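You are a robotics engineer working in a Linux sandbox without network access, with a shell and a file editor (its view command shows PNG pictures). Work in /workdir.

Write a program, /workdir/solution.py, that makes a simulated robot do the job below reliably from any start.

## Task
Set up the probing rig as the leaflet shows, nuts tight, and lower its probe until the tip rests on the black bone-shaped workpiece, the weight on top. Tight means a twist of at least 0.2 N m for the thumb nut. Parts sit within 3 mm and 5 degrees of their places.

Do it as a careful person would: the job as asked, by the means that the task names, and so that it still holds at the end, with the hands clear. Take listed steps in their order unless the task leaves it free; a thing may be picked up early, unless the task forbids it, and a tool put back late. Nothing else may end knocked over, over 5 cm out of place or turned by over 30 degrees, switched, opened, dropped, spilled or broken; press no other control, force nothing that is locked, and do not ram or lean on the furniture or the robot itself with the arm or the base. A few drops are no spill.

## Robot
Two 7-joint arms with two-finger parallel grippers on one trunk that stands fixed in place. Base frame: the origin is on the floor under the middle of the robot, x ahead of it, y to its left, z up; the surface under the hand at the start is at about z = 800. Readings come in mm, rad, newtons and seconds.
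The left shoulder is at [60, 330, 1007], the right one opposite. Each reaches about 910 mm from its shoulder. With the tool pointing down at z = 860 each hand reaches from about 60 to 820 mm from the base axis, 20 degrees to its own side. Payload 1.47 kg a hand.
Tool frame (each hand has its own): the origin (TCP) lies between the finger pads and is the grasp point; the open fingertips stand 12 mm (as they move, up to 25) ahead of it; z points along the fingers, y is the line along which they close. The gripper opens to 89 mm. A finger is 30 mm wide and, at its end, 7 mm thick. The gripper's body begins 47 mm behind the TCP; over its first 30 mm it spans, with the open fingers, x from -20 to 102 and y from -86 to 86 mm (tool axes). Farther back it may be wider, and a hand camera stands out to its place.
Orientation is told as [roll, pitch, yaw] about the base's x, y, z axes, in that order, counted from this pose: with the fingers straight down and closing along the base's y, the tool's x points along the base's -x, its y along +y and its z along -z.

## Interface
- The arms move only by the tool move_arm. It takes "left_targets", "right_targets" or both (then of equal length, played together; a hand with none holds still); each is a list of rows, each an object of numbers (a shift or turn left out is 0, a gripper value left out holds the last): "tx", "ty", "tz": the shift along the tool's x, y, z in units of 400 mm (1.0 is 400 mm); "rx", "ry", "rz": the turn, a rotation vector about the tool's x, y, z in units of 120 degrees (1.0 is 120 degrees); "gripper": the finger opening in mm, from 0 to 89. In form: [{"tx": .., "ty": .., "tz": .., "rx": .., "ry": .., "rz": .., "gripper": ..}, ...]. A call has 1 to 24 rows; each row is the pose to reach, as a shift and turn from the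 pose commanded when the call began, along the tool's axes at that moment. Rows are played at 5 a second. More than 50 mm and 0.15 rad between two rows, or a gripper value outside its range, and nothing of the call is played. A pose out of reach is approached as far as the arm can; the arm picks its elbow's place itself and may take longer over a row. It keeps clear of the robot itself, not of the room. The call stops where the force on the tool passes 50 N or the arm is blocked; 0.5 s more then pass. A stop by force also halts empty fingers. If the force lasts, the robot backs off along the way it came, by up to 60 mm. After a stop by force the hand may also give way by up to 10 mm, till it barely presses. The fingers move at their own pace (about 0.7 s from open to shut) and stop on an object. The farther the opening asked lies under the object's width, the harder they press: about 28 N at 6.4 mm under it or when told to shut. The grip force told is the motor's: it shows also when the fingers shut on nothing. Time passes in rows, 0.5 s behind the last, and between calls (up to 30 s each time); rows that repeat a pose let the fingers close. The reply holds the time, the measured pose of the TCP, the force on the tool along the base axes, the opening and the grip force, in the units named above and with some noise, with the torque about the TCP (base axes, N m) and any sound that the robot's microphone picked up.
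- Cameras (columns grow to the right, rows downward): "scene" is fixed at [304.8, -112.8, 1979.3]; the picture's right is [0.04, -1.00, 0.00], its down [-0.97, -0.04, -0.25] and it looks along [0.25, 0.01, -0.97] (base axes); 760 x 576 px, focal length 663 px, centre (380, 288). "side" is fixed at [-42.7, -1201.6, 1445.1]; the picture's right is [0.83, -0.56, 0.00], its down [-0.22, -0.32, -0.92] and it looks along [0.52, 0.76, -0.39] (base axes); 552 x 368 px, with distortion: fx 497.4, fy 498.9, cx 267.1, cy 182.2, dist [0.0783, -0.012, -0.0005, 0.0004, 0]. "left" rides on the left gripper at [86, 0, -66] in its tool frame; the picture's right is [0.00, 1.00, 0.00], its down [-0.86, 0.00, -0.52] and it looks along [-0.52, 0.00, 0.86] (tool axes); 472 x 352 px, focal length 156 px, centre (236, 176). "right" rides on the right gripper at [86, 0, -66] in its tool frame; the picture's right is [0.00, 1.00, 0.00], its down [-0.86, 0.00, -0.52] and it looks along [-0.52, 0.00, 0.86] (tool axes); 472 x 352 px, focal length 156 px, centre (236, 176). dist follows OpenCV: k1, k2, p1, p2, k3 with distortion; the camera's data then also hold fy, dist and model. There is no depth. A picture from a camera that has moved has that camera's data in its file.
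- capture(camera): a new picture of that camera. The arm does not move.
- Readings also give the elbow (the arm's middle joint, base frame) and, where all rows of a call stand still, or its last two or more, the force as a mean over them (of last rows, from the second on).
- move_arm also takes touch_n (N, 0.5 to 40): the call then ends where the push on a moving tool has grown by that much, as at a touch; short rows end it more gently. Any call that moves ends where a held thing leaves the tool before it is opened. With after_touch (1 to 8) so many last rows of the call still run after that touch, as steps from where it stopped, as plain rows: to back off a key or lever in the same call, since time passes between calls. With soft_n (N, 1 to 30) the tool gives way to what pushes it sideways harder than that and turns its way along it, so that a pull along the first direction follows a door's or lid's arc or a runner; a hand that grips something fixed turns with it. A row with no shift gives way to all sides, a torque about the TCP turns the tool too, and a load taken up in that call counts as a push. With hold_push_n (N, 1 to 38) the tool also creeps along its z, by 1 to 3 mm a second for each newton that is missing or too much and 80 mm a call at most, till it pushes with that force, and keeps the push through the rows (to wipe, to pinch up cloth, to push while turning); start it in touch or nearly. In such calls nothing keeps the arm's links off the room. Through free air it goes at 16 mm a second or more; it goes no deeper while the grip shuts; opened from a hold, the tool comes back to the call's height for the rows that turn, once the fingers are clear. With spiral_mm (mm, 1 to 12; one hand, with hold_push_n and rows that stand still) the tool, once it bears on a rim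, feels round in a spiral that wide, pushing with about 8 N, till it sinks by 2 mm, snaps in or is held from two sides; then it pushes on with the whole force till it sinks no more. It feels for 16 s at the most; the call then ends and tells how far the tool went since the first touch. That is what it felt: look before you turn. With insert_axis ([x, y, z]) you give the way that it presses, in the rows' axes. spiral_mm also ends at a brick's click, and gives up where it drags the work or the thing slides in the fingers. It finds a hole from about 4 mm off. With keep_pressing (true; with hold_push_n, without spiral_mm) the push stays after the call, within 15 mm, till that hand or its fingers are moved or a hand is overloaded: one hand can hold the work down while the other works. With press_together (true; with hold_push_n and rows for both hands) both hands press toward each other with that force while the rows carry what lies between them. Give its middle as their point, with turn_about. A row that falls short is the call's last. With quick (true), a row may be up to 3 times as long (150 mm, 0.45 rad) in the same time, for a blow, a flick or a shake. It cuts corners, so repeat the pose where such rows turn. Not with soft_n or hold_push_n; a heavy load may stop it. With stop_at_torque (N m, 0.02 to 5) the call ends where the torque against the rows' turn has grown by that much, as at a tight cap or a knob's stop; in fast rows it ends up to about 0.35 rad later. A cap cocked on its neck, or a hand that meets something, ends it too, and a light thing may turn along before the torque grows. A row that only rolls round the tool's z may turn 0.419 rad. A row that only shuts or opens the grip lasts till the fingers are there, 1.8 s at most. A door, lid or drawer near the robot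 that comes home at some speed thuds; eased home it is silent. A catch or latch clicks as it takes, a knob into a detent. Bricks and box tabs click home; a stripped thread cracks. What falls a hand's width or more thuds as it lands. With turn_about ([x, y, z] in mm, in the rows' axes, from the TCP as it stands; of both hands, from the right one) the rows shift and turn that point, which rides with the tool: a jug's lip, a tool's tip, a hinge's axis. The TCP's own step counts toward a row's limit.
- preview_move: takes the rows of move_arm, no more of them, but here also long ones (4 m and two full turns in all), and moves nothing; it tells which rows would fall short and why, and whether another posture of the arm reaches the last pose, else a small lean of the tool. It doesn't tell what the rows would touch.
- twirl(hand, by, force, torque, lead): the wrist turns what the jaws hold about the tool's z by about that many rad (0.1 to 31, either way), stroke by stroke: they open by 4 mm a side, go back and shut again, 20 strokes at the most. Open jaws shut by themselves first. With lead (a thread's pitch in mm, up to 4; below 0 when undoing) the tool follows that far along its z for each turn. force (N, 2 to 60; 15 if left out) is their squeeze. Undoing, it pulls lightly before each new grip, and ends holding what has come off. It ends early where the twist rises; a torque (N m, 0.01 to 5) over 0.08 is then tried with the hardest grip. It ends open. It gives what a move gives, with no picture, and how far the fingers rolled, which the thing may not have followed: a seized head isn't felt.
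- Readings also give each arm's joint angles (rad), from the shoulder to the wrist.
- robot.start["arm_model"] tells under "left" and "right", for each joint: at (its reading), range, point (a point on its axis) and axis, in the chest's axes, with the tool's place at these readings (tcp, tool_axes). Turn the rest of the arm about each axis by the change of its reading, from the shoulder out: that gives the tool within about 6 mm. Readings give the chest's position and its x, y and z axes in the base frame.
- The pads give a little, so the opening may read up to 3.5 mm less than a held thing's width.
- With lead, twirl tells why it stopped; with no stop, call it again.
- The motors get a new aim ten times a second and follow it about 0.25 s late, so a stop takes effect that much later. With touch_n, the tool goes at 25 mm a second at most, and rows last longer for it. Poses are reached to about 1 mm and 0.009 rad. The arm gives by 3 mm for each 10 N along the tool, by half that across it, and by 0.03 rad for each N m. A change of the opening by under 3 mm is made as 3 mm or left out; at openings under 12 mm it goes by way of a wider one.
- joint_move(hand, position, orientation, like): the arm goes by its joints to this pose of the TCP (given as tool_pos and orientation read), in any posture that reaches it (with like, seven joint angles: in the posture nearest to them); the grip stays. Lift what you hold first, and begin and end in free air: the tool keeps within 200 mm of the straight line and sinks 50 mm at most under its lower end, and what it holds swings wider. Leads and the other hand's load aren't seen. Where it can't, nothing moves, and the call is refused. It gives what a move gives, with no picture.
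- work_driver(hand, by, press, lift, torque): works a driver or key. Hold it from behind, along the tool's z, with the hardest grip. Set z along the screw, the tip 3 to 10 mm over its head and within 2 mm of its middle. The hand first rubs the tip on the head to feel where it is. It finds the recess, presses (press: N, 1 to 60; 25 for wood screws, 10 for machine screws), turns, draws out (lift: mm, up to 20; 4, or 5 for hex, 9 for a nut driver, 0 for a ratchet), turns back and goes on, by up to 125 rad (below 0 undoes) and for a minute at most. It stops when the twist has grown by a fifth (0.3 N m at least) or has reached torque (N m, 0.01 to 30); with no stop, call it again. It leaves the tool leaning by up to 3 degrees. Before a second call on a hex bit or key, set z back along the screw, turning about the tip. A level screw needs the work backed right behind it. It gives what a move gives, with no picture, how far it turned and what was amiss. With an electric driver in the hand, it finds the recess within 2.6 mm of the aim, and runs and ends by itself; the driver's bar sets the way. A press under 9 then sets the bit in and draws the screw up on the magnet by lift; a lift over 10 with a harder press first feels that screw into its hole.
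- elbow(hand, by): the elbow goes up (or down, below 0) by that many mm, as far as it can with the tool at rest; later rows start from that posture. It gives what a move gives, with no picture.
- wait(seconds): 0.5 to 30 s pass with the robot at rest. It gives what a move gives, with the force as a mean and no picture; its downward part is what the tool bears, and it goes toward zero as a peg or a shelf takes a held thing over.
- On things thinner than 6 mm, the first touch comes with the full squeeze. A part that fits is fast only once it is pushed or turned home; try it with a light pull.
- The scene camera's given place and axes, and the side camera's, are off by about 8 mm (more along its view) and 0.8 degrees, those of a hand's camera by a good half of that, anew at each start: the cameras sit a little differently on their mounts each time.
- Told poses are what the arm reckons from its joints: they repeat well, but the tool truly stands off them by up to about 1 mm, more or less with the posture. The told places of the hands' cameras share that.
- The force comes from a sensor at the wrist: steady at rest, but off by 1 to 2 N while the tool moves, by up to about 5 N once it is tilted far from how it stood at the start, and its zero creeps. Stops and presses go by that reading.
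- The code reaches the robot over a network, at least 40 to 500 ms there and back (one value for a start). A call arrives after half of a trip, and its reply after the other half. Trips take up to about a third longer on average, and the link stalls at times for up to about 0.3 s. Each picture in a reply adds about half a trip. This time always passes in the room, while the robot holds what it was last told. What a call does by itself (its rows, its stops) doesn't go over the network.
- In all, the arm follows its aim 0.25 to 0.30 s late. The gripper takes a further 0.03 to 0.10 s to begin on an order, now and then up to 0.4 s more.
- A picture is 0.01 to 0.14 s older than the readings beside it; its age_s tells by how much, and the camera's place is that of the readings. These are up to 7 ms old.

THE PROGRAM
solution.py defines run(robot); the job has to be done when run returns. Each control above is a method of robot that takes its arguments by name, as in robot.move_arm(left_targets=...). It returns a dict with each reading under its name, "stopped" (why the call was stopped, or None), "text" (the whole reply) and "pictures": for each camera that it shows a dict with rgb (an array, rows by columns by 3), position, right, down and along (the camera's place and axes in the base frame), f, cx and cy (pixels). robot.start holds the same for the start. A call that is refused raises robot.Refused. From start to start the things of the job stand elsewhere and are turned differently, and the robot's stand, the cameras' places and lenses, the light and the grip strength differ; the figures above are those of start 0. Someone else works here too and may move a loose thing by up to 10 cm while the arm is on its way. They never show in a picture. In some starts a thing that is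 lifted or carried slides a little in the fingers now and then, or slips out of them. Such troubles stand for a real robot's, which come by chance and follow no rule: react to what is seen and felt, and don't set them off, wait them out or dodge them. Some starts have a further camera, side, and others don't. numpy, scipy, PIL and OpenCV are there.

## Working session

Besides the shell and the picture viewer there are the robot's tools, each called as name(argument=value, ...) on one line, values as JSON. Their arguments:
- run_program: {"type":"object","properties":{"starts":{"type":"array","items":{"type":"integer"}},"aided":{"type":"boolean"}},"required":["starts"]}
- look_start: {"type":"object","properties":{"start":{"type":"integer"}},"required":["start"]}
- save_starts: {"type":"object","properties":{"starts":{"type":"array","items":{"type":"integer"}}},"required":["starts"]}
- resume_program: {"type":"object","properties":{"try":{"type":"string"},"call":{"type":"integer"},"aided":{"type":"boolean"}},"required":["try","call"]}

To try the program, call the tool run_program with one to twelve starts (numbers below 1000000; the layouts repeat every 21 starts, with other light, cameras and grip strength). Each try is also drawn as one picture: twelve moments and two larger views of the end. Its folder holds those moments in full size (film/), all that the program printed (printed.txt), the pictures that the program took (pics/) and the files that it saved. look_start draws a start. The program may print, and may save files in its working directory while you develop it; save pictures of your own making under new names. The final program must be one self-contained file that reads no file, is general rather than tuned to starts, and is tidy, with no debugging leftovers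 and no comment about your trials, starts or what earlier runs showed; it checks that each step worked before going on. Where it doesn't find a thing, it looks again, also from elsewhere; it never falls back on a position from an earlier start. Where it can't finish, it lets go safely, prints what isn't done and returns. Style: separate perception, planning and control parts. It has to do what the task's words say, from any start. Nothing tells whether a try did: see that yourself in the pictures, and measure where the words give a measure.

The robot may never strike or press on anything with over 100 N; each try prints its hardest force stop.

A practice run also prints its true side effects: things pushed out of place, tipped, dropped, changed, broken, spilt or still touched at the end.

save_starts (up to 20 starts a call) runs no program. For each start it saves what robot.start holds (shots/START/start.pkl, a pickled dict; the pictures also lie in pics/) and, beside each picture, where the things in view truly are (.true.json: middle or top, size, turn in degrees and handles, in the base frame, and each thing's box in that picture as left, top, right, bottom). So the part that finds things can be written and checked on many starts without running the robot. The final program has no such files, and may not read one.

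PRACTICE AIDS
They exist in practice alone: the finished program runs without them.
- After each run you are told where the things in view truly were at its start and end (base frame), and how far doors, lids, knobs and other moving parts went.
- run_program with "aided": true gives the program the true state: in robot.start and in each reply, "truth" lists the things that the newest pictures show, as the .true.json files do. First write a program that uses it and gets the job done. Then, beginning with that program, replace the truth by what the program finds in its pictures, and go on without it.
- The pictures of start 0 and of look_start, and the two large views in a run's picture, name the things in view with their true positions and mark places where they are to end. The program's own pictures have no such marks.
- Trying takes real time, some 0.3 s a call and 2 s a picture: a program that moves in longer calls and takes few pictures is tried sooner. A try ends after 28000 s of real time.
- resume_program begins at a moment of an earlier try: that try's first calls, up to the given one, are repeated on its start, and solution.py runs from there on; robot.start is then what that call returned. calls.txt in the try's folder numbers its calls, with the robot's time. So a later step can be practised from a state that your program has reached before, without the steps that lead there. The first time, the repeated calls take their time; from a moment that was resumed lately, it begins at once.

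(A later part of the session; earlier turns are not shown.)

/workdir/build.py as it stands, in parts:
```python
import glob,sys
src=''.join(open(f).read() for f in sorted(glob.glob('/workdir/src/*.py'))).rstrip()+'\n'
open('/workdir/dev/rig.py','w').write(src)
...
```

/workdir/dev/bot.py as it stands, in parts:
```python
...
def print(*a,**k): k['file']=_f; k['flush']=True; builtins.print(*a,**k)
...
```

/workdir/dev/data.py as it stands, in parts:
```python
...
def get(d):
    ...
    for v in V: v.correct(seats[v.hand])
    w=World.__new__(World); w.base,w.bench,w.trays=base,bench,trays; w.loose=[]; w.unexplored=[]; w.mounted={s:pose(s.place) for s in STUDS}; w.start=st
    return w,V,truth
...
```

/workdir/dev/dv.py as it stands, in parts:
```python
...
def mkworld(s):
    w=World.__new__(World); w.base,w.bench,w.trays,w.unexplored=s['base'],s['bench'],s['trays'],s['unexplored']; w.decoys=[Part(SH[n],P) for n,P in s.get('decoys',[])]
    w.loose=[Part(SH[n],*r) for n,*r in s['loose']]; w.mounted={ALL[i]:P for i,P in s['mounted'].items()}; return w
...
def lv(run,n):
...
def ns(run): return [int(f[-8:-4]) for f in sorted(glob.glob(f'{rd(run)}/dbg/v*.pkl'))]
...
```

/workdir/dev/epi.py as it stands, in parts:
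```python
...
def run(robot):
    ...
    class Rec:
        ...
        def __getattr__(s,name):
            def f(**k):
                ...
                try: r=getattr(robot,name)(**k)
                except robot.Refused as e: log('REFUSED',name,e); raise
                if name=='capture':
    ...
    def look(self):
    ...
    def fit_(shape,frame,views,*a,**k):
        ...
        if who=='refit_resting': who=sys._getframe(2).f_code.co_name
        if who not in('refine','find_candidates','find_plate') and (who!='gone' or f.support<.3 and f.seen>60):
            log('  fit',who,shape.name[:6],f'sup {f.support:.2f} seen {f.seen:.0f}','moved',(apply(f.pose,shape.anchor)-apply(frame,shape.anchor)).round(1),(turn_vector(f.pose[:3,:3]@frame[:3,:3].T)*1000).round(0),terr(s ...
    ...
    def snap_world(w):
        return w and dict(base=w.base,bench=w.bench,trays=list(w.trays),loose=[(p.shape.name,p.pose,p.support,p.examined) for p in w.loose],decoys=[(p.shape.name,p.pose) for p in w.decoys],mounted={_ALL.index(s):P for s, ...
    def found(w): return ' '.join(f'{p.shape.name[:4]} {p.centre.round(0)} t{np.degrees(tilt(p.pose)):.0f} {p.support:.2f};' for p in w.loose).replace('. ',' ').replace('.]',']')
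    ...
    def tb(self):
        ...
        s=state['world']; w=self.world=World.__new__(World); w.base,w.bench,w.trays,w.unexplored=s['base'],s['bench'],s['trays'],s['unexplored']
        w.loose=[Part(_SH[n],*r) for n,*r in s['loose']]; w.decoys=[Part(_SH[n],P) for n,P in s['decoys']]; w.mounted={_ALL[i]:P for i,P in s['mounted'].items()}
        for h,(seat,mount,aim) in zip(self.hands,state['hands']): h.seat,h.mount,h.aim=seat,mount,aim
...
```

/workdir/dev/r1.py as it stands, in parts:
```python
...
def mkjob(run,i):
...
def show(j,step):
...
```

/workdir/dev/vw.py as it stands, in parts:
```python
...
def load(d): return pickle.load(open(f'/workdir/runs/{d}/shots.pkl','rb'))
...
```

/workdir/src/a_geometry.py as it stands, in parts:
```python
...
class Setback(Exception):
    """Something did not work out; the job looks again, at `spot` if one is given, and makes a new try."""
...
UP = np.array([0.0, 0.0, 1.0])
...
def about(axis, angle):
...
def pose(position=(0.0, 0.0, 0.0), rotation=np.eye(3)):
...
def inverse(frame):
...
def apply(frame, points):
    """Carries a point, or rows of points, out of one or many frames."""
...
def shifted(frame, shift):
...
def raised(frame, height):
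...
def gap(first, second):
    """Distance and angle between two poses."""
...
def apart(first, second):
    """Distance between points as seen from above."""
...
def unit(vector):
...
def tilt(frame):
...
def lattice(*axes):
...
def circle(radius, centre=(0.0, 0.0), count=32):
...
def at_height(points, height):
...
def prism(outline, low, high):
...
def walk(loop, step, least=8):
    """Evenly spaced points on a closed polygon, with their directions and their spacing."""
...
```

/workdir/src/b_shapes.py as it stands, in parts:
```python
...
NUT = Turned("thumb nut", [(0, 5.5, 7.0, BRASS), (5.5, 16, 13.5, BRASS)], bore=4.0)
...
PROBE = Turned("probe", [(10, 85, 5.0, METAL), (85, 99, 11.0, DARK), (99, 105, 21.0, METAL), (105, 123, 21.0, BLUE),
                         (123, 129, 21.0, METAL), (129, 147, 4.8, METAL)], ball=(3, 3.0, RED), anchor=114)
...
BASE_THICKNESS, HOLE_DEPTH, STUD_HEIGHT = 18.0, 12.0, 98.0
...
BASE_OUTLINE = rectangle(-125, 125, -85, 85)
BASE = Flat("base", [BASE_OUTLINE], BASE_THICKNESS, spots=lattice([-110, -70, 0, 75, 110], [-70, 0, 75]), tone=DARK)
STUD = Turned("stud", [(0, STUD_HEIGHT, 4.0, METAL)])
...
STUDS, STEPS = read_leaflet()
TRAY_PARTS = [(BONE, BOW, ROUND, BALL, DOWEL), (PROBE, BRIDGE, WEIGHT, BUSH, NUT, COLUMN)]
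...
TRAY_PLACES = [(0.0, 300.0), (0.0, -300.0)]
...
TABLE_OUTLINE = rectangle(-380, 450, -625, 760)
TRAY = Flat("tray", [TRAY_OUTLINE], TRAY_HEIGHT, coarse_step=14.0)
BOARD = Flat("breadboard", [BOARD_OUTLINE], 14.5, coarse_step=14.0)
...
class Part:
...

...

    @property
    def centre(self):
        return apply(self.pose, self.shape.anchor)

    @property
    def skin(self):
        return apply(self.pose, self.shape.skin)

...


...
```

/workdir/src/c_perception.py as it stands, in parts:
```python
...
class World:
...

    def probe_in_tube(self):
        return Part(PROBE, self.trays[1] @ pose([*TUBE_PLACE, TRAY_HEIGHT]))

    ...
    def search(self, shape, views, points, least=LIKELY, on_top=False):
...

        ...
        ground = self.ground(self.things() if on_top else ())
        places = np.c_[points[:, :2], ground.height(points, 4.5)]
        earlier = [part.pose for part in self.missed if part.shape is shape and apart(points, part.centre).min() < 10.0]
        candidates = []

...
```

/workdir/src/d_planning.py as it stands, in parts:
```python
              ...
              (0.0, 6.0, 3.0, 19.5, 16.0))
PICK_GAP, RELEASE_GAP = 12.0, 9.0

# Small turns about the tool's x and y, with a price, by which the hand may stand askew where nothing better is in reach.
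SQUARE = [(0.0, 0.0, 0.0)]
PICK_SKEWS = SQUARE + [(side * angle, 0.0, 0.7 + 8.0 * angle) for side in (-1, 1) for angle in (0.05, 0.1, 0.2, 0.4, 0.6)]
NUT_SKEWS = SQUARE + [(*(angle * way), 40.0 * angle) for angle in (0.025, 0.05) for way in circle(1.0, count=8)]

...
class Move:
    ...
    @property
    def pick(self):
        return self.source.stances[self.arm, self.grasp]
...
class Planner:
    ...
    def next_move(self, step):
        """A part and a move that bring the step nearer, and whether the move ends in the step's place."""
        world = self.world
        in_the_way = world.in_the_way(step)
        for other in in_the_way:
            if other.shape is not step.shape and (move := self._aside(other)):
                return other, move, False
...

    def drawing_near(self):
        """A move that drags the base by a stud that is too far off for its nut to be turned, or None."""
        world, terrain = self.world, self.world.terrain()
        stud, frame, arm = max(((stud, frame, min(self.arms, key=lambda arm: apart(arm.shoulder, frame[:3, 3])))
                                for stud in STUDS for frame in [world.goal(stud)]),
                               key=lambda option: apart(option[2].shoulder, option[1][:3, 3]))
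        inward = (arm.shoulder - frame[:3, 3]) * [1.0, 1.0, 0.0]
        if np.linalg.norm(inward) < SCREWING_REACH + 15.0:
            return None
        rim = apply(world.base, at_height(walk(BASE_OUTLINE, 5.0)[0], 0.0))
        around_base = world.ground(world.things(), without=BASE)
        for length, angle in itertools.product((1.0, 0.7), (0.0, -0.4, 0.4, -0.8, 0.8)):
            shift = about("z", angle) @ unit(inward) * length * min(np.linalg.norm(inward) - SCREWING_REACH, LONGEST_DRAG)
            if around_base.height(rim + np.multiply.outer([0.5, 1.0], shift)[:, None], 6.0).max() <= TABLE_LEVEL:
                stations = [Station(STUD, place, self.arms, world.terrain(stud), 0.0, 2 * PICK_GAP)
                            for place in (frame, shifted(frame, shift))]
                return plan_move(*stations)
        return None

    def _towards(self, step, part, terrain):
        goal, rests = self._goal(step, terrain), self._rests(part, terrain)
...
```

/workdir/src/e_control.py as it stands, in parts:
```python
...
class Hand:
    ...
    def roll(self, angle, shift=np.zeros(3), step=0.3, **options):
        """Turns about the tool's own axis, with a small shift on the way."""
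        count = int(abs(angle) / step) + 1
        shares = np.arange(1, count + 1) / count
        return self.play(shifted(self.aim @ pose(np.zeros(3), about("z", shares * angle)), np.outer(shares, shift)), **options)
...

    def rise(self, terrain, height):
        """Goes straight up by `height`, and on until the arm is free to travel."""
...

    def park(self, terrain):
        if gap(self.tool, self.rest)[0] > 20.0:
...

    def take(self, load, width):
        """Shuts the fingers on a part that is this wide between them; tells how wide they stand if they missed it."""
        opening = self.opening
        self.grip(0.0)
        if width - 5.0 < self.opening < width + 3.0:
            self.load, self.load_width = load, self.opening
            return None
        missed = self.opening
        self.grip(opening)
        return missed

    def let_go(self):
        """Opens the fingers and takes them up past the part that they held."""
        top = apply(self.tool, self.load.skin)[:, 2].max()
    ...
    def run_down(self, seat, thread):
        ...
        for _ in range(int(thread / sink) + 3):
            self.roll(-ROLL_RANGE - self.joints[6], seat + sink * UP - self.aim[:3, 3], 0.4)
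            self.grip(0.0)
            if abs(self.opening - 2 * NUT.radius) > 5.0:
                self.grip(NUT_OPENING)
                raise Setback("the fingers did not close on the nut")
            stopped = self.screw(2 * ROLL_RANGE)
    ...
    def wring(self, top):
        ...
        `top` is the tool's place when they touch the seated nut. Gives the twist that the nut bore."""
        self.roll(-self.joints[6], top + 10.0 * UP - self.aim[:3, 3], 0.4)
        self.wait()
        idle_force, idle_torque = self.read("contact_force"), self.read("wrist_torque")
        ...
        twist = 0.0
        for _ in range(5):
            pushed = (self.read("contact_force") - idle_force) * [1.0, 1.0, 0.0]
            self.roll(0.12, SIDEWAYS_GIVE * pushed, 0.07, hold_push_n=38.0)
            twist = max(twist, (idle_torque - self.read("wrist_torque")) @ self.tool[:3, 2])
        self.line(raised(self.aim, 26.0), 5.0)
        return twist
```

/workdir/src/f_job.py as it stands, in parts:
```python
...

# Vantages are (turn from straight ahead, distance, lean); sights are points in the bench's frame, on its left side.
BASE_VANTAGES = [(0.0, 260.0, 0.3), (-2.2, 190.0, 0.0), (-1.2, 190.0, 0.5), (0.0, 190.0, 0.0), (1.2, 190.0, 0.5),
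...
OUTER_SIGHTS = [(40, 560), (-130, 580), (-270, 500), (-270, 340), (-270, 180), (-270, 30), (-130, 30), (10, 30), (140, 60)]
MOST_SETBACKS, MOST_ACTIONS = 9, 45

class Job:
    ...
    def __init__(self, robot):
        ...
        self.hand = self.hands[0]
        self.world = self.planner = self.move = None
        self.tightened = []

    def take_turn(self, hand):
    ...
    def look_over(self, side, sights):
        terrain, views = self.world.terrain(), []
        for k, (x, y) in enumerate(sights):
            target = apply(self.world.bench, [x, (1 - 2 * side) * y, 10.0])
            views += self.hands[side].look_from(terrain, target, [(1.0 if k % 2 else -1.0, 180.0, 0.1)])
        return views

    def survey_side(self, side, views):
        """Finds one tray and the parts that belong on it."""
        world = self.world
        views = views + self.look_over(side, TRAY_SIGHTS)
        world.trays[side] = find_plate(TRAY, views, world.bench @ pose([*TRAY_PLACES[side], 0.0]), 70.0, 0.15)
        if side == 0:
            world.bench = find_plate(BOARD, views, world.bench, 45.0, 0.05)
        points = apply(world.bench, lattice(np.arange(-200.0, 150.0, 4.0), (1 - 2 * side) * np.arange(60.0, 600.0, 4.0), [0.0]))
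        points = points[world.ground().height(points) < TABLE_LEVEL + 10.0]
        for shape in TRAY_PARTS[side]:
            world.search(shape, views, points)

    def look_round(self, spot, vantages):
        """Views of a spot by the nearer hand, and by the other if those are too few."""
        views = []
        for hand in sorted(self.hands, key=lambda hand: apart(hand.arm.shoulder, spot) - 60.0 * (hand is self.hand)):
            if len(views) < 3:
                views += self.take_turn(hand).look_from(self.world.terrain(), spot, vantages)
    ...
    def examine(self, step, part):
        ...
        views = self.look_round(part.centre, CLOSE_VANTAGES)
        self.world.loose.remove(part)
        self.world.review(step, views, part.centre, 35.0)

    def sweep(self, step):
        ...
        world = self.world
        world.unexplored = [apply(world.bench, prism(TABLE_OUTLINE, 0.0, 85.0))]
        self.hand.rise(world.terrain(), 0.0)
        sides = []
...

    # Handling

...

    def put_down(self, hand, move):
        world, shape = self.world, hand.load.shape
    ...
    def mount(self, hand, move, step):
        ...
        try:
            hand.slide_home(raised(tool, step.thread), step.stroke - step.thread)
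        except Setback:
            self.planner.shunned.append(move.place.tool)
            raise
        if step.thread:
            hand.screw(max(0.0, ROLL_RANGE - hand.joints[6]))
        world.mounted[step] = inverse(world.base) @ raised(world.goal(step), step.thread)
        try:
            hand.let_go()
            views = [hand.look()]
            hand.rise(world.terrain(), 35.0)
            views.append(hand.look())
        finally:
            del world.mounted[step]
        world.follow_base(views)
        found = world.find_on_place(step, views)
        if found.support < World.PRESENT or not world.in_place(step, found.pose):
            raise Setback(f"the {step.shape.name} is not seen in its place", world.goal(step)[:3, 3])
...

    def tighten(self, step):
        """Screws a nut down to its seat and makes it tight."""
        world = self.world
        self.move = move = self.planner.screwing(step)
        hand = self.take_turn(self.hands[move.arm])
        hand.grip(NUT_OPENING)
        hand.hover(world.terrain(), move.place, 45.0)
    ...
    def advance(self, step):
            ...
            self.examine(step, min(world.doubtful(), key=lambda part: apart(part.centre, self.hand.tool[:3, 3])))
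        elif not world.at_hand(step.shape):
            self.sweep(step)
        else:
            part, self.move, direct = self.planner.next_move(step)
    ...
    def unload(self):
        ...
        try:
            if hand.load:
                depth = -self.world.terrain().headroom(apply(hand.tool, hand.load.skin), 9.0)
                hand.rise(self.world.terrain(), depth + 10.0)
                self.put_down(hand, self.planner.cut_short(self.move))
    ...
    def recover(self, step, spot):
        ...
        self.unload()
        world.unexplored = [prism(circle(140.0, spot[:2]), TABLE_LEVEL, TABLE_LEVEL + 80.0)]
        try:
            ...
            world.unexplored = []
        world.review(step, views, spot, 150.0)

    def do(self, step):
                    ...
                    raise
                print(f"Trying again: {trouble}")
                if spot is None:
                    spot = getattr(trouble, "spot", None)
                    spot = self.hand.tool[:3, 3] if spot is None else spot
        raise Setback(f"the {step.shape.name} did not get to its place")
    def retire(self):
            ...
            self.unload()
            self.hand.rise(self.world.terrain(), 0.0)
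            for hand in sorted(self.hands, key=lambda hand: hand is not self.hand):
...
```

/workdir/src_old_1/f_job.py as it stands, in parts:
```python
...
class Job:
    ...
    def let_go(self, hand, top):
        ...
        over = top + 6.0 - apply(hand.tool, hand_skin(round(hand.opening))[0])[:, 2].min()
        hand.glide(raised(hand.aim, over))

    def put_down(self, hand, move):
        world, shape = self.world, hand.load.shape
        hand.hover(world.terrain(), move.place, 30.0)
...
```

```bash
cd /workdir && cat > dev/ed.py <<'E'
def sub(f,a,b,n=1):
    s=open('/workdir/src/'+f).read(); assert s.count(a)>=1,(f,a); assert n!=1 or s.count(a)==1,(f,a,s.count(a)); open('/workdir/src/'+f,'w').write(s.replace(a,b))
def cut(f,a,b,new):
    s=open('/workdir/src/'+f).read(); assert s.count(a)==1,(f,a,s.count(a)); i=s.index(a); j=s.index(b,i+1) if b else len(s); open('/workdir/src/'+f,'w').write(s[:i]+new+s[j:])
A,B,C,D,E,F='a_geometry.py','b_shapes.py','c_perception.py','d_planning.py','e_control.py','f_job.py'
E
PYTHONPATH=dev python3 - <<'X'
from ed import *
cut(D,'    def drawing_near(self):','    def _towards(','''    def drawing_near(self):
        """A move that drags the base by a stud that is too far off for its nut to be turned, or None."""
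        world = self.world
        ways = {stud: min(((arm.shoulder - world.goal(stud)[:3, 3]) * [1.0, 1.0, 0.0] for arm in self.arms), key=np.linalg.norm)
                for stud in STUDS}
        stud = max(STUDS, key=lambda stud: np.linalg.norm(ways[stud]))
        length = min(np.linalg.norm(ways[stud]) - SCREWING_REACH, LONGEST_DRAG)
        if length < 15.0:
            return None
        rim = apply(world.base, at_height(walk(BASE_OUTLINE, 5.0)[0], 0.0))
        beside = Terrain(0.0, [piece for part in world.plates() + world.loose if part.shape is not BASE for piece in part.pieces()])
        shifts = unit(ways[stud]) @ about("z", [0.0, -0.3, 0.3, -0.6, 0.6]) * length
        for shift in [*shifts, *(0.6 * shifts)]:
            if beside.height(rim + shift, 3.0).max() == 0.0:
                return plan_move(*(Station(STUD, frame, self.arms, world.terrain(stud), 0.0, 2 * PICK_GAP)
                                   for frame in (world.goal(stud), shifted(world.goal(stud), shift))))
        return None

''')
sub(D,'''PICK_GAP, RELEASE_GAP = 12.0, 9.0
''','''PICK_GAP, RELEASE_GAP = 12.0, 9.0
SCREWING_REACH, LONGEST_DRAG = 672.0, 42.0
''')
sub(D,'40.0 * angle) for angle','90.0 * angle) for angle')
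# control
sub(E,'''    @property
    def opening(self):''','''    @property
    def rolled(self):
        """How far the wrist has turned the tool about its z from the middle of its range."""
        return self.arm.roll_sense * self.joints[6]

    @property
    def opening(self):''')
sub(E,'''        count = int(abs(angle) / step) + 1
''','''        count = int(max(abs(angle) / step, np.linalg.norm(shift) / 2.0)) + 1
''')
sub(E,'''self.roll(-ROLL_RANGE - self.joints[6], seat + sink * UP - self.aim[:3, 3], 0.4)''','''self.roll(-ROLL_RANGE - self.rolled, seat + sink * UP - self.aim[:3, 3], 0.38)''')
sub(E,'''        self.roll(-self.joints[6], top + 10.0 * UP - self.aim[:3, 3], 0.4)
''','''        self.roll(-self.rolled, step=0.38)
        self.glide(pose(top + 10.0 * UP, self.aim[:3, :3]))
''')
sub(E,'''        self.line(raised(self.aim, 26.0), 5.0)
        return twist
''','''        for _ in range(5):
            if self.tool[2, 3] < top[2] + 8.0:
                self.line(raised(self.aim, 15.0), 5.0)
        return twist
''')
cut(E,'    def rise(self','    def park(','''    def rise(self, terrain, height=0.0):
        """Goes up by at least `height` and until the arm is free to travel, straight for as long as it can."""
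        start = self.aim
        perch = plan_perch(self.arm, terrain, start, self.joints, height, self.opening, self.load_skin)[0]
        ladder = raised(start, np.linspace(0.0, perch[2, 3] - start[2, 3], 9))
        reached = np.sum(np.cumprod(np.isfinite(self.arm.solve(ladder[1:], self.joints)[1])))
        for target in (ladder[reached], perch):
            if gap(self.aim, target)[0] > 3.0:
                self.glide(target, 12.0)

''')
cut(E,'    def take(self','    def let_go(','''    def take(self, load, width):
        """Shuts the fingers on a part that is this wide between them; tells whether they hold it."""
        self.grip(0.0)
        if width - 5.0 < self.opening < width + 3.0:
            self.load, self.load_width = load, self.opening
        return self.load is not None

    def loosen(self):
        """Opens fingers that are shut on anything but a load."""
        if not self.load and (self.read("grasp_force") > 4.0 or self.opening < 3.0):
            self.grip(self.opening + 2.5 + RELEASE_GAP)

''')
sub(E,'''                self.grip(NUT_OPENING)
                raise Setback("the fingers did not close on the nut")''','''                raise Setback("the fingers did not close on the nut")''')
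# job
sub(F,'''        self.world = self.planner = self.move = None
''','''        self.world = self.planner = self.move = self.stance = None
''')
cut(F,'    def survey_side(','    def look_round(','''    def survey_side(self, side, views):
        """Finds one tray and the parts that belong on it, looking further afield for any that are not near it."""
        world = self.world
        views = views + self.look_over(side, TRAY_SIGHTS)
        world.trays[side] = find_plate(TRAY, views, world.bench @ pose([*TRAY_PLACES[side], 0.0]), 70.0, 0.15).pose
        if side == 0:
            world.bench = find_plate(BOARD, views, world.bench, 45.0, 0.05).pose
        else:
            world.missed.append(world.probe_in_tube())
        for sights, area in (([], TRAY_AREA), (OUTER_SIGHTS, WHOLE_AREA)):
            if any(world.lacking(shape) for shape in TRAY_PARTS[side]):
                views += self.look_over(side, sights)
                for shape in TRAY_PARTS[side]:
                    world.search(shape, views, world.table_points(side, area))
        world.clear_missed(STEPS[0], views)

''')
sub(F,'''MOST_SETBACKS, MOST_ACTIONS''','''TRAY_AREA, WHOLE_AREA = ((-200.0, 150.0), (60.0, 600.0)), ((-370.0, 200.0), (-40.0, 660.0))
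MOST_SETBACKS, MOST_ACTIONS''')
sub(F,'''sights are points in the bench's frame, on its left side.''','''sights and areas are told for the bench's left side.''')
sub(C,'''    def probe_in_tube(self):''','''    def table_points(self, side, area):
        """Points over a stretch of the bench's left (0) or right (1) side, given by its ranges of x and y."""
        return apply(self.bench, lattice(*(np.arange(*span, 4.0) for span in area), [0.0]) * [1, 1 - 2 * side, 1])

    def probe_in_tube(self):''')
sub(C,'''        places = np.c_[points[:, :2], ground.height(points, 4.5)]
''','''        places = np.c_[points[:, :2], ground.height(points, 4.5)]
''')
sub(F,'''        self.world.loose.remove(part)
        self.world.review(step, views, part.centre, 35.0)''','''        self.world.miss(part)
        self.world.review(step, views, part.centre, 35.0)''')
cut(F,'''        world.unexplored = [apply(world.bench, prism(TABLE_OUTLINE, 0.0, 85.0))]
        self.hand.rise''','    # Handling','''        with world.unsure_of(apply(world.bench, at_height(TABLE_OUTLINE, 0.0))[:, :2], step):
            self.hand.rise(world.terrain())
            sides = [self.look_over(side, TRAY_SIGHTS + OUTER_SIGHTS) for side in range(2)]
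        for (least, on_top), (side, views) in itertools.product(
                [(World.SURE, False), (World.LIKELY, False), (World.LIKELY, True), (0.26, False)], enumerate(sides)):
            if not world.at_hand(step.shape):
                world.search(step.shape, views, world.table_points(side, WHOLE_AREA), least, on_top)
        world.clear_missed(step, sides[0] + sides[1])
        if not world.at_hand(step.shape):
            raise Setback(f"the {step.shape.name} was not found", world.goal(step)[:3, 3])

''')
sub(F,'''        terrain, views = self.world.terrain(), []
        for k, (x, y) in enumerate(sights):
            target = apply(self.world.bench, [x, (1 - 2 * side) * y, 10.0])
            views += self.hands[side].look_from(''','''        hand, terrain, views = self.take_turn(self.hands[side]), self.world.terrain(), []
        for k, (x, y) in enumerate(sights):
            target = apply(self.world.bench, [x, (1 - 2 * side) * y, 10.0])
            views += hand.look_from(''')
cut(F,'    def pick(self','    def put_down(','''    def draw_base_near(self):
        """Drags the base a little way by one of its studs if that stud's nut could not be turned where it stands."""
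        world, move = self.world, self.planner.drawing_near()
        if move is None:
            return
        hand = self.take_turn(self.hands[move.arm])
        hand.grip(move.width + 2 * PICK_GAP)
        over = hand.lift_to_clear(move.pick.tool, world.base[2, 3] + STUD_HEIGHT)
        hand.hover(world.terrain(), move.pick, over)
        hand.glide(raised(move.pick.tool, over))
        hand.glide(move.pick.tool)
        hand.grip(0.0)
        hand.feel(shifted(hand.aim, move.target.frame[:3, 3] - move.source.frame[:3, 3]), 25.0)
        hand.grip(move.width + 2 * PICK_GAP)
        hand.glide(raised(hand.aim, over))

    def pick(self, hand, part, move):
        """Takes a part, after two looks on the way down have shown that it is where it was."""
        world, self.stance = self.world, move.pick
        relative = inverse(part.pose) @ move.pick.tool
        hand.grip(move.width + PICK_GAP)
        over = hand.lift_to_clear(move.pick.tool, part.skin[:, 2].max())
        hand.hover(world.terrain(), move.pick, over + 35.0)
        views = []
        for _ in range(2):
            views.append(hand.look())
            neighbours = [other for other in world.loose if not other.examined and other is not part]
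            for missing in world.gone(neighbours, views) if world.follow_part(part, views) else [part]:
                world.miss(missing)
                raise Setback(f"the {missing.shape.name} is not where it was", missing.centre)
            hand.glide(raised(part.pose @ relative, over))
        tool = part.pose @ relative
        if hand.feel(tool):
            hand.line(raised(hand.aim, 0.7))
        short = inverse(hand.tool) @ tool
        if short[2, 3] > 5.0 or not hand.take(Part(part.shape, shifted(move.hold, short[:3, 3] * [1.0, 0.0, 1.0])), move.width):
            world.miss(part)
            if hand.opening < 3.0:
                world.decoys.append(part)
            raise Setback(f"the fingers did not get hold of the {part.shape.name}", part.centre)
        world.loose.remove(part)
        hand.rise(world.terrain(), max(20.0, move.source.depth + 8.0))

    def carry(self, hand, move):
        """Brings the load over its target and checks how it sits in the fingers; gives the views taken on the way down."""
        self.stance = move.place
        hand.hover(self.world.terrain(), move.place, move.target.depth + 45.0)
        views = [hand.look()]
        hand.glide(raised(move.place.tool, move.target.depth + 20.0))
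        views.append(hand.look())
        hand.load.pose = self.world.follow_load(hand.load, views, move.pick.tool[2, :3])
        return views

''')
cut(F,'''        try:
            hand.slide_home(''','    def tighten(','''        hand.slide_home(raised(tool, step.thread), step.stroke - step.thread)
        if step.thread:
            hand.screw(max(0.0, ROLL_RANGE - hand.rolled))
        placed = Part(step.shape, raised(world.goal(step), step.thread))
        world.missed.append(placed)
        hand.let_go()
        views = [hand.look()]
        hand.rise(world.terrain(), 35.0)
        views.append(hand.look())
        world.follow_base(views)
        found = world.find_on_place(step, views)
        if found.support < World.PRESENT or not world.in_place(step, found.pose):
            raise Setback(f"the {step.shape.name} is not seen in its place", world.goal(step)[:3, 3])
        world.missed.remove(placed)
        world.mounted[step] = inverse(world.base) @ found.pose

''')
sub(F,'''        self.move = move = self.planner.screwing(step)
        hand = self.take_turn(self.hands[move.arm])
''','''        move = self.planner.screwing(step)
        hand, self.stance = self.take_turn(self.hands[move.arm]), move.place
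''')
sub(F,'''        world = self.world
        if step in world.mounted:
            self.tighten(step)
''','''        world, self.stance = self.world, None
        if step in world.mounted:
            self.tighten(step)
''')
sub(F,'''        elif not world.at_hand(step.shape):
            self.sweep(step)
''','''        elif not self.base_drawn:
            self.base_drawn = True
            if self.draw_base_near():
                self.recover(step, world.base[:3, 3])
        elif not world.at_hand(step.shape):
            self.sweep(step)
''')
sub(F,'''        self.tightened = []
''','''        self.tightened, self.base_drawn = [], False
''')
sub(F,'''could not be turned where it stands."""
        world, move = self.world, self.planner.drawing_near()
        if move is None:
            return
''','''could not be turned where it stands."""
        world, move = self.world, self.planner.drawing_near()
        if move is None:
            return
''')
sub(F,'''        hand.glide(raised(hand.aim, over))

    def pick''','''        hand.glide(raised(hand.aim, over))
        self.recover(STEPS[0], world.base[:3, 3])

    def pick''')
sub(F,'''            if self.draw_base_near():
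                self.recover(step, world.base[:3, 3])
''','''            self.draw_base_near()
''')
sub(F,'''        try:
            if hand.load:
                depth''','''        try:
            hand.loosen()
            if hand.load:
                depth''')
cut(F,'''        world.unexplored = [prism(circle(140.0''','''        world.review(step, views, spot, 150.0)''','''        with world.unsure_of(circle(140.0, spot[:2]), step):
            self.hand.rise(world.terrain())
            views = self.look_round(spot, WIDE_VANTAGES)
''')
sub(F,'''                print(f"Trying again: {trouble}")
''','''                print(f"Trying again: {trouble}")
                if self.stance:
                    self.planner.shunned.append(self.stance.tool)
''')
sub(F,'self.hand.rise(self.world.terrain(), 0.0)','self.hand.rise(self.world.terrain())')
X
sed -i "s/decoys=\[(p.shape.name,p.pose) for p in w.decoys\],/decoys=[(p.shape.name,p.pose) for p in w.decoys],missed=[(p.shape.name,p.pose) for p in w.missed],/; s/w.decoys=\[Part(_SH\[n\],P) for n,P in s\['decoys'\]\];/w.decoys=[Part(_SH[n],P) for n,P in s['decoys']]; w.missed=[Part(_SH[n],P) for n,P in s.get('missed',[])]; self.base_drawn=len(s['mounted'])>2;/; s/'refine','find_candidates','find_plate'/'refine','judged','find_plate','follow_tray'/; s/except robot.Refused as e: log('REFUSED',name,e); raise/except robot.Refused as e: log('NOTE REFUSED',name,str(e)[:20]); raise/" dev/epi.py
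sed -i "s/w.decoys=\[Part(SH\[n\],P) for n,P in s.get('decoys',\[\])\]/w.decoys=[Part(SH[n],P) for n,P in s.get('decoys',[])]; w.missed=[Part(SH[n],P) for n,P in s.get('missed',[])]/" dev/dv.py
sed -i "s/w.loose=\[\]; w.unexplored=\[\]/w.loose=[]; w.missed=[]; w.decoys=[]; w.unexplored=[]/" dev/data.py
python3 build.py dev/epi.py && cd dev && cat > t1.py <<'E'
from r1 import *
j=mkjob('019_start4',9); p,m,d=show(j,STEPS[9]); print(m.place.tool[:3].round(2), [a.roll_sense for a in j.planner.arms])
# examine cases
def ex(run,a,b,shape,spot,step):
    V=[lv(run,n) for n in ns(run) if a<=n<=b]; w=V[0].world
    part=min(w.loose,key=lambda p:apart(p.centre,np.array(spot))); w.miss(part); t=time.time()
    w.review(STEPS[step],V,part.centre,35.); print(run,len(V),[(p.shape.name,p.centre.round(0),round(np.degrees(tilt(p.pose))),round(p.support,2)) for p in w.loose if apart(p.centre,part.centre)<60],len(w.missed),time.time()-t); return w
w=ex('019_start2',118,131,NUT,[674,-216,0],0)
w=ex('019_start2',132,143,PROBE,[574,-204,0],0)
w=ex('019_start3',712,722,PROBE,[528,-161,0],13)
w=ex('019_start3',115,130,PROBE,[609,-217,0],0)
j=mkjob('019_start2',0); m=j.planner.drawing_near(); print(m.cost,m.arm,m.pick.tool[:3].round(2),m.target.frame[:3,3]-m.source.frame[:3,3])
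E
python3 t1.py
```

```text
column [ 541. -369.  813.] tilt 94 R cost 1.9 lean -16>70 True depth 6 0.7s
[[  0.24   0.72   0.65 378.24]
 [  0.25  -0.69   0.68 176.08]
 [  0.94   0.    -0.34 875.33]] [np.float64(-1.0), np.float64(1.0)]
019_start2 3 [('thumb nut', array([ 671., -217.,  814.]), 0, 0.62)] 0 0.2899668216705322
019_start2 3 [('probe', array([ 576., -205.,  827.]), 90, 0.56)] 0 0.5826921463012695
019_start3 3 [('thumb nut', array([ 482., -189.,  814.]), 0, 0.36), ('probe', array([ 527., -161.,  920.]), 3, 0.56)] 0 1.4296517372131348
019_start3 4 [('thumb nut', array([ 611., -275.,  814.]), 0, 0.65), ('probe', array([ 608., -216.,  920.]), 3, 0.68)] 0 0.15139079093933105
0.4744808551105801 1 [[  0.86   0.5    0.08 700.63]
 [  0.5   -0.87   0.04 -45.47]
 [  0.09   0.    -1.   878.69]] [-27.87 -12.38   0.  ]
```

```bash
cd /workdir; (while true; do free -m | awk '/Mem/{print $3}'; sleep 20; done > /tmp/mem.txt 2>&1 &)
```

```text
(no output)
```

run_program(starts=[0,1,2,3,4,7], aided=true)

```text
start 0: the program ran to its end; ended at 2095 s after 1186 calls; force stops 0; side effects: none; picture: runs/020_start0/film.png
truly, at the start (base frame, mm): probing base middle [553.0, -60.0, 858.0], turned 178.0 degrees; locating dowel middle [633.0, 290.0, 827.0], turned 109.0 degrees; locating dowel middle [568.0, 432.0, 821.0], turned 144.0 degrees; locating dowel middle [640.0, 416.0, 821.0], turned 18.0 degrees; locating dowel middle [740.0, 285.0, 827.0], turned 156.0 degrees; locating dowel middle [646.0, 145.0, 827.0], turned 92.0 degrees; bone-shaped workpiece middle [770.0, 358.0, 819.0], turned -160.0 degrees; bowed workpiece middle [728.0, 185.0, 819.0], turned -90.0 degrees; round workpiece middle [658.0, 191.0, 819.0], turned 75.0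 degrees; datum ball middle [587.0, 118.0, 828.0], turned 52.0 degrees; bridge column middle [677.0, -310.0, 842.0], turned -73.0 degrees; bridge column middle [691.0, -393.0, 842.0], turned -2.0 degrees; probe bridge middle [739.0, -326.0, 822.0], turned -88.0 degrees; guide bush middle [571.0, -255.0, 819.0], turned 51.0 degrees; plunger probe middle [670.0, -510.0, 821.0], turned -10.0 degrees; probe weight middle [545.0, -487.0, 807.0], turned 52.0 degrees
truly, at the end (base frame, mm): probing base middle [553.0, -60.0, 858.0], turned 178.0 degrees; locating dowel middle [647.0, -11.0, 827.0], turned 79.0 degrees; locating dowel middle [591.0, -101.0, 827.0], turned -37.0 degrees; locating dowel middle [523.0, -14.0, 827.0], turned -27.0 degrees; locating dowel middle [512.0, -99.0, 827.0], turned 128.0 degrees; locating dowel middle [587.0, -9.0, 827.0], turned 77.0 degrees; bone-shaped workpiece middle [555.0, -100.0, 831.0], turned 178.0 degrees; bowed workpiece middle [617.0, -18.0, 831.0], turned 179.0 degrees; round workpiece middle [523.0, -14.0, 831.0], turned 58.0 degrees; datum ball middle [457.0, -12.0, 835.0], turned 159.0 degrees; bridge column middle [452.0, -97.0, 854.0], turned -44.0 degrees; bridge column middle [651.0, -103.0, 854.0], turned 12.0 degrees; probe bridge middle [552.0, -99.0, 896.0], turned -2.0 degrees; guide bush middle [552.0, -99.0, 904.0], turned 64.0 degrees; plunger probe middle [552.0, -98.0, 917.0], turned -5.0 degrees; probe weight middle [551.0, -96.0, 981.0], turned 67.0 degrees
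The rig is set up.

start 1: the program ran to its end; ended at 1507 s after 949 calls; force stops 0; side effects: none; picture: runs/020_start1/film.png
truly, at the start (base frame, mm): probing base middle [560.0, 65.0, 858.0], turned -90.0 degrees; locating dowel middle [490.0, 475.0, 827.0], turned -90.0 degrees; locating dowel middle [473.0, 367.0, 827.0], turned 26.0 degrees; locating dowel middle [521.0, 502.0, 827.0], turned -16.0 degrees; locating dowel middle [566.0, 339.0, 827.0], turned -117.0 degrees; locating dowel middle [434.0, 301.0, 806.0], turned 90.0 degrees; bone-shaped workpiece middle [668.0, 462.0, 819.0], turned -121.0 degrees; bowed workpiece middle [628.0, 285.0, 819.0], turned -90.0 degrees; round workpiece middle [561.0, 428.0, 819.0], turned 163.0 degrees; datum ball middle [485.0, 519.0, 828.0], turned 108.0 degrees; bridge column middle [403.0, -319.0, 811.0], turned 92.0 degrees; bridge column middle [588.0, -366.0, 842.0], turned -37.0 degrees; probe bridge middle [635.0, -235.0, 822.0], turned -90.0 degrees; guide bush middle [576.0, -130.0, 818.0], turned -98.0 degrees; plunger probe middle [516.0, -120.0, 830.0], turned 154.0 degrees; probe weight middle [525.0, -388.0, 811.0], turned 47.0 degrees
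truly, at the end (base frame, mm): probing base middle [560.0, 65.0, 858.0], turned -90.0 degrees; locating dowel middle [508.0, 97.0, 827.0], turned -136.0 degrees; locating dowel middle [600.0, 25.0, 827.0], turned 86.0 degrees; locating dowel middle [508.0, 157.0, 827.0], turned -47.0 degrees; locating dowel middle [600.0, 105.0, 827.0], turned -177.0 degrees; locating dowel middle [515.0, 33.0, 827.0], turned -46.0 degrees; bone-shaped workpiece middle [600.0, 69.0, 831.0], turned -90.0 degrees; bowed workpiece middle [516.0, 127.0, 831.0], turned -89.0 degrees; round workpiece middle [515.0, 33.0, 831.0], turned 42.0 degrees; datum ball middle [515.0, -33.0, 835.0], turned 31.0 degrees; bridge column middle [601.0, -35.0, 854.0], turned -148.0 degrees; bridge column middle [600.0, 166.0, 854.0], turned 5.0 degrees; probe bridge middle [600.0, 66.0, 896.0], turned -90.0 degrees; guide bush middle [599.0, 65.0, 907.0], turned -42.0 degrees; plunger probe middle [598.0, 64.0, 908.0], turned -160.0 degrees; probe weight middle [643.0, 128.0, 825.0], turned 108.0 degrees
Giving up: there is no clear way for the arm
The hands may not be clear: there is no clear way for the arm
Not done: weight

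start 2: the program ran to its end; ended at 1581 s after 904 calls; force stops 0; side effects: none; picture: runs/020_start2/film.png
truly, at the start (base frame, mm): probing base middle [595.0, -60.0, 858.0], turned -14.0 degrees; locating dowel middle [732.0, 211.0, 827.0], turned -163.0 degrees; locating dowel middle [732.0, 277.0, 827.0], turned -46.0 degrees; locating dowel middle [568.0, 245.0, 827.0], turned -73.0 degrees; locating dowel middle [541.0, 301.0, 821.0], turned -41.0 degrees; locating dowel middle [682.0, 285.0, 827.0], turned -65.0 degrees; bone-shaped workpiece middle [670.0, 394.0, 819.0], turned -180.0 degrees; bowed workpiece middle [723.0, 122.0, 819.0], turned 142.0 degrees; round workpiece middle [615.0, 187.0, 819.0], turned -3.0 degrees; datum ball middle [631.0, 320.0, 834.0], turned 77.0 degrees; bridge column middle [658.0, -286.0, 842.0], turned 51.0 degrees; bridge column middle [572.0, -376.0, 842.0], turned -156.0 degrees; probe bridge middle [735.0, -335.0, 822.0], turned -90.0 degrees; guide bush middle [569.0, -286.0, 818.0], turned 159.0 degrees; plunger probe middle [616.0, -215.0, 827.0], turned -103.0 degrees; probe weight middle [564.0, -468.0, 813.0], turned -22.0 degrees
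truly, at the end (base frame, mm): probing base middle [595.0, -60.0, 858.0], turned -14.0 degrees; locating dowel middle [615.0, -112.0, 827.0], turned 168.0 degrees; locating dowel middle [551.0, -103.0, 827.0], turned -90.0 degrees; locating dowel middle [493.0, -88.0, 827.0], turned -102.0 degrees; locating dowel middle [566.0, -12.0, 827.0], turned -70.0 degrees; locating dowel middle [643.0, -31.0, 827.0], turned 131.0 degrees; bone-shaped workpiece middle [601.0, -21.0, 831.0], turned -14.0 degrees; bowed workpiece middle [524.0, -88.0, 831.0], turned -14.0 degrees; round workpiece middle [615.0, -112.0, 831.0], turned 11.0 degrees; datum ball middle [679.0, -128.0, 835.0], turned 64.0 degrees; bridge column middle [701.0, -46.0, 854.0], turned 68.0 degrees; bridge column middle [507.0, 3.0, 854.0], turned -121.0 degrees; probe bridge middle [604.0, -21.0, 896.0], turned -14.0 degrees; guide bush middle [604.0, -21.0, 904.0], turned -169.0 degrees; plunger probe middle [604.0, -22.0, 917.0], turned 148.0 degrees; probe weight middle [605.0, -23.0, 981.0], turned 25.0 degrees
The rig is set up.

start 3: the program ran to its end; ended at 1520 s after 861 calls; force stops 0; side effects: none; picture: runs/020_start3/film.png
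truly, at the start (base frame, mm): probing base middle [549.0, 13.0, 858.0], turned 7.0 degrees; locating dowel middle [707.0, 318.0, 827.0], turned -42.0 degrees; locating dowel middle [674.0, 318.0, 827.0], turned -72.0 degrees; locating dowel middle [563.0, 365.0, 827.0], turned -73.0 degrees; locating dowel middle [645.0, 379.0, 827.0], turned 11.0 degrees; locating dowel middle [576.0, 317.0, 827.0], turned -88.0 degrees; bone-shaped workpiece middle [642.0, 465.0, 818.0], turned -168.0 degrees; bowed workpiece middle [631.0, 216.0, 819.0], turned 67.0 degrees; round workpiece middle [713.0, 368.0, 819.0], turned -92.0 degrees; datum ball middle [717.0, 193.0, 834.0], turned 51.0 degrees; bridge column middle [545.0, -219.0, 842.0], turned 25.0 degrees; bridge column middle [714.0, -131.0, 836.0], turned -25.0 degrees; probe bridge middle [685.0, -285.0, 822.0], turned -90.0 degrees; guide bush middle [625.0, -374.0, 818.0], turned -93.0 degrees; plunger probe middle [609.0, -216.0, 879.0], turned -90.0 degrees; probe weight middle [498.0, -410.0, 812.0], turned 114.0 degrees
truly, at the end (base frame, mm): probing base middle [549.0, 13.0, 858.0], turned 7.0 degrees; locating dowel middle [584.0, 57.0, 827.0], turned -176.0 degrees; locating dowel middle [465.0, -51.0, 827.0], turned -117.0 degrees; locating dowel middle [524.0, -43.0, 827.0], turned -118.0 degrees; locating dowel middle [505.0, 47.0, 827.0], turned -18.0 degrees; locating dowel middle [587.0, -28.0, 827.0], turned -77.0 degrees; bone-shaped workpiece middle [541.0, 52.0, 831.0], turned 7.0 degrees; bowed workpiece middle [494.0, -40.0, 831.0], turned 7.0 degrees; round workpiece middle [587.0, -28.0, 831.0], turned -121.0 degrees; datum ball middle [652.0, -20.0, 835.0], turned -23.0 degrees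; bridge column middle [643.0, 65.0, 854.0], turned 41.0 degrees; bridge column middle [444.0, 39.0, 854.0], turned 5.0 degrees; probe bridge middle [544.0, 53.0, 896.0], turned -173.0 degrees; guide bush middle [544.0, 52.0, 904.0], turned -76.0 degrees; plunger probe middle [545.0, 51.0, 917.0], turned -59.0 degrees; probe weight middle [545.0, 49.0, 981.0], turned -139.0 degrees
The rig is set up.

start 4: the program ran to its end; ended at 1869 s after 1001 calls; force stops 0; side effects: none; picture: runs/020_start4/film.png
truly, at the start (base frame, mm): probing base middle [483.0, 132.0, 858.0], turned -9.0 degrees; locating dowel middle [457.0, 488.0, 827.0], turned 34.0 degrees; locating dowel middle [671.0, 318.0, 821.0], turned 107.0 degrees; locating dowel middle [444.0, 368.0, 821.0], turned 17.0 degrees; locating dowel middle [433.0, 267.0, 806.0], turned 109.0 degrees; locating dowel middle [540.0, 491.0, 827.0], turned 79.0 degrees; bone-shaped workpiece middle [650.0, 517.0, 819.0], turned 93.0 degrees; bowed workpiece middle [546.0, 307.0, 819.0], turned 91.0 degrees; round workpiece middle [544.0, 394.0, 819.0], turned 174.0 degrees; datum ball middle [443.0, 530.0, 828.0], turned 8.0 degrees; bridge column middle [539.0, -251.0, 817.0], turned -144.0 degrees; bridge column middle [541.0, -369.0, 811.0], turned -5.0 degrees; probe bridge middle [635.0, -185.0, 822.0], turned -90.0 degrees; guide bush middle [578.0, -33.0, 813.0], turned 101.0 degrees; plunger probe middle [533.0, -173.0, 824.0], turned -35.0 degrees; probe weight middle [464.0, -303.0, 813.0], turned -114.0 degrees
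truly, at the end (base frame, mm): probing base middle [483.0, 132.0, 858.0], turned -9.0 degrees; locating dowel middle [384.0, 95.0, 827.0], turned -12.0 degrees; locating dowel middle [444.0, 86.0, 827.0], turned 48.0 degrees; locating dowel middle [449.0, 178.0, 827.0], turned 1.0 degrees; locating dowel middle [508.0, 83.0, 827.0], turned 150.0 degrees; locating dowel middle [528.0, 166.0, 827.0], turned -89.0 degrees; bone-shaped workpiece middle [485.0, 172.0, 831.0], turned -9.0 degrees; bowed workpiece middle [415.0, 97.0, 831.0], turned -8.0 degrees; round workpiece middle [508.0, 83.0, 831.0], turned 85.0 degrees; datum ball middle [573.0, 73.0, 835.0], turned -65.0 degrees; bridge column middle [588.0, 157.0, 854.0], turned -101.0 degrees; bridge column middle [389.0, 187.0, 854.0], turned -159.0 degrees; probe bridge middle [489.0, 171.0, 896.0], turned 171.0 degrees; guide bush middle [578.0, -33.0, 813.0], turned 101.0 degrees; plunger probe middle [540.0, -184.0, 827.0], turned -40.0 degrees; probe weight middle [464.0, -303.0, 813.0], turned -114.0 degrees
Giving up: there is no way to take the thumb nut
Not done: thumb nut, guide bush, probe, weight

start 7: the program ran to its end; ended at 1226 s after 746 calls; force stops 0; side effects: none; picture: runs/020_start7/film.png
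truly, at the start (base frame, mm): probing base middle [624.0, 58.0, 858.0], turned 177.0 degrees; locating dowel middle [734.0, 328.0, 827.0], turned 58.0 degrees; locating dowel middle [664.0, 494.0, 827.0], turned -5.0 degrees; locating dowel middle [598.0, 464.0, 821.0], turned -150.0 degrees; locating dowel middle [670.0, 409.0, 827.0], turned 143.0 degrees; locating dowel middle [606.0, 304.0, 827.0], turned 37.0 degrees; bone-shaped workpiece middle [830.0, 476.0, 817.0], turned 60.0 degrees; bowed workpiece middle [778.0, 285.0, 819.0], turned -90.0 degrees; round workpiece middle [705.0, 270.0, 819.0], turned -90.0 degrees; datum ball middle [638.0, 183.0, 811.0], turned 11.0 degrees; bridge column middle [660.0, -181.0, 842.0], turned 91.0 degrees; bridge column middle [734.0, -321.0, 842.0], turned -96.0 degrees; probe bridge middle [792.0, -303.0, 822.0], turned -90.0 degrees; guide bush middle [697.0, -221.0, 819.0], turned -89.0 degrees; plunger probe middle [711.0, -68.0, 821.0], turned 71.0 degrees; probe weight middle [729.0, -389.0, 811.0], turned 105.0 degrees
truly, at the end (base frame, mm): probing base middle [624.0, 58.0, 858.0], turned 177.0 degrees; locating dowel middle [659.0, 108.0, 827.0], turned 59.0 degrees; locating dowel middle [595.0, 105.0, 827.0], turned -50.0 degrees; locating dowel middle [662.0, 16.0, 827.0], turned 45.0 degrees; locating dowel middle [719.0, 105.0, 827.0], turned 128.0 degrees; locating dowel middle [582.0, 20.0, 827.0], turned 7.0 degrees; bone-shaped workpiece middle [626.0, 18.0, 831.0], turned 177.0 degrees; bowed workpiece middle [689.0, 99.0, 831.0], turned 178.0 degrees; round workpiece middle [595.0, 104.0, 831.0], turned -105.0 degrees; datum ball middle [529.0, 108.0, 835.0], turned -94.0 degrees; bridge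 column middle [722.0, 13.0, 854.0], turned 105.0 degrees; bridge column middle [522.0, 24.0, 854.0], turned -52.0 degrees; probe bridge middle [622.0, 19.0, 896.0], turned 177.0 degrees; guide bush middle [697.0, -221.0, 819.0], turned -89.0 degrees; plunger probe middle [711.0, -68.0, 821.0], turned 71.0 degrees; probe weight middle [729.0, -389.0, 811.0], turned 105.0 degrees
Giving up: there is no way to take the thumb nut
Not done: thumb nut, thumb nut, guide bush, probe, weight
```

```bash
cd /workdir; sort -n /tmp/mem.txt | tail -1; python3 lg.py 020 s | cut -c1-420 | grep -v "^ *[0-9]* [a-z -]*@[0-9]* \[[LR][0-9.]*\( [-0-9>]*\)\?\]$"
```

```text
2727
##### runs/020_start0
 7 bone-s@355 [t5 L1.4 6>10]
 8 datum @382 [L0.6] !399  the datum ball slipped [t92 R1.0 -3>-5 via] [t90 R4.0 -20>70] !449  the datum ball is not where it was 466: sweep [t91 R5.6 -21>70] spiral@641
 9 column@651 [R0.8] spiral@677
 12 thumb@743 [R1.2] 822: twist 0.26 835: twist 0.25 848: twist 0.28
 13 thumb@849 [R0.6] 868: slid [-0.2 -0.1 -4.7] 5 spiral@871 932: twist 0.29
 15 probe@961 [t91 R1.7 -1>90] !980  the base is not where it was [t90 R1.6 -5>85] !1026  the probe slipped [t89 R2.2 16>95] !1076  the base is not where it was [t90 R1.6 0>90] !1112  the probe is not where it was [t91 R1.7 -16>75]
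[1186 2094s c183] END
##### runs/020_start1
 4 dowel@313 [t90 R4.0 -25>65] spiral@336
 7 bone-s@406 [t8 L1.4 16>10]
 10 colum@495 [t90 R2.5 -25>65] 511: REFUSED joint_move it found no way ther
 12 thumb@558 [R0.5 0>0 via] [L0.5] 662: twist 0.25 675: twist 0.26 688: twist 0.27
 13 thumb@689 [t24 L1.0 24>0] 768: twist 0.23 781: twist 0.25 794: twist 0.25
 15 probe@823 [t97 R3.5 -30>95] !844  the base is not where it was [t90 R1.4 0>90]
 16 weigh@904 [t7 R1.0 5>10] spiral@925 !935  the weight is not seen in its place !949  there is no clear way for the arm !949  there is no clear way for the arm !949  there is no clear way for the arm !949  there is no clear way for the arm !949  there is no clear way for the arm !949  there is no clear way for the arm !949  there is no clear way for the arm !949  there is no clear way for the arm !949  there is no 
[949 1506s c100] END
##### runs/020_start2
 2 dowel@224 [L0.2] spiral@247
 6 bowed @340 [t12 L1.2 -9>5] !353  the bowed workpiece slipped [L0.6 -5>-5]
 12 thumb@546 [R0.5] spiral@568 629: twist 0.26 642: twist 0.28
 13 thumb@643 [t90 R0.2 0>0 asi] !656  the probe slipped [t90 R0.5 0>0 asi] [R6.2 0>3] spiral@719 spiral@723 783: twist 0.23 796: twist 0.24 809: twist 0.27
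 14 guide@811 [R0.6] spiral@831
 15 probe@841 [t90 R2.0 -21>75] 854: REFUSED joint_move it found no way ther 857: REFUSED joint_move it found no way ther 858: REFUSED joint_move it found no way ther
[904 1581s c77] END
##### runs/020_start3
 0 dowel@113 [L0.3] 151: slid [  0.1   0.1 -14.7] 3
 1 dowel@160 [L0.4] !172  the dowel slipped [L0.4]
 6 bowed @332 [L0.9] !344  the fingers did not get hold of the bowed workpiece [L0.3]
 7 bone-s@389 [t9 L1.7 10>5]
 10 colum@477 [R1.5 25>25] 497: slid [ -1.4  -0.5 -16.5] 3 spiral@502
 12 thumb@542 [R2.2 -25>-25 via] [R0.5] 645: twist 0.25 658: twist 0.28
 13 thumb@659 [R1.0 0>0 via] 679: slid [-0.2 -0.  -3.7] 3 [L0.5] 763: twist 0.22 776: twist 0.27
 16 weigh@834 [t9 R0.9 4>-5]
[861 1520s c69] END
##### runs/020_start4
 4 dowel@283 [t90 L5.1 -20>70] 303: slid [ 0.6  2.2 -7.7] 163
 7 bone-s@371 [L1.0 10>10] !385  the bone-shaped workpiece slipped [L2.8 10>10]
 8 datum @431 [L0.6] spiral@452
 9 column@462 [t90 R2.2 -20>70] 477: REFUSED joint_move it found no way ther
 10 colum@495 [t90 R2.8 -35>55]
 12 thumb@557 [L0.5] !571  the thumb nut slipped [t23 L1.2 23>0] 665: twist 0.26 678: twist 0.27
 13 thumb@679 679: sweep !836  there is no way to take the thumb nut !856  there is no way to take the thumb nut !874  there is no way to take the thumb nut !892  there is no way to take the thumb nut !910  there is no way to take the thumb nut !928  there is no way to take the thumb nut !946  there is no way to take the thumb nut !964  there is no way to take the thumb nut !982  there is no way to take the thumb nut
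[1001 1869s c288] END
##### runs/020_start7
 6 bowed @360 [L4.2 15>15] spiral@380
 7 bone-s@390 [t7 L3.2 18>25 via] !400  the fingers did not get hold of the bone-shaped workpiece [t6 L4.0 -19>-25 via] 436: slid [  1.2  -0.5 -15.3] 261 [L1.4 5>5]
 8 datum @468 [t90 L4.5 -15>75]
 12 thumb@586 !586  there is no way to take the thumb nut !601  there is no way to take the thumb nut !619  there is no way to take the thumb nut !637  there is no way to take the thumb nut !655  there is no way to take the thumb nut !673  there is no way to take the thumb nut !691  there is no way to take the thumb nut !709  there is no way to take the thumb nut !727  there is no way to take the thumb nut !745  ther
[746 1226s c245] END
```

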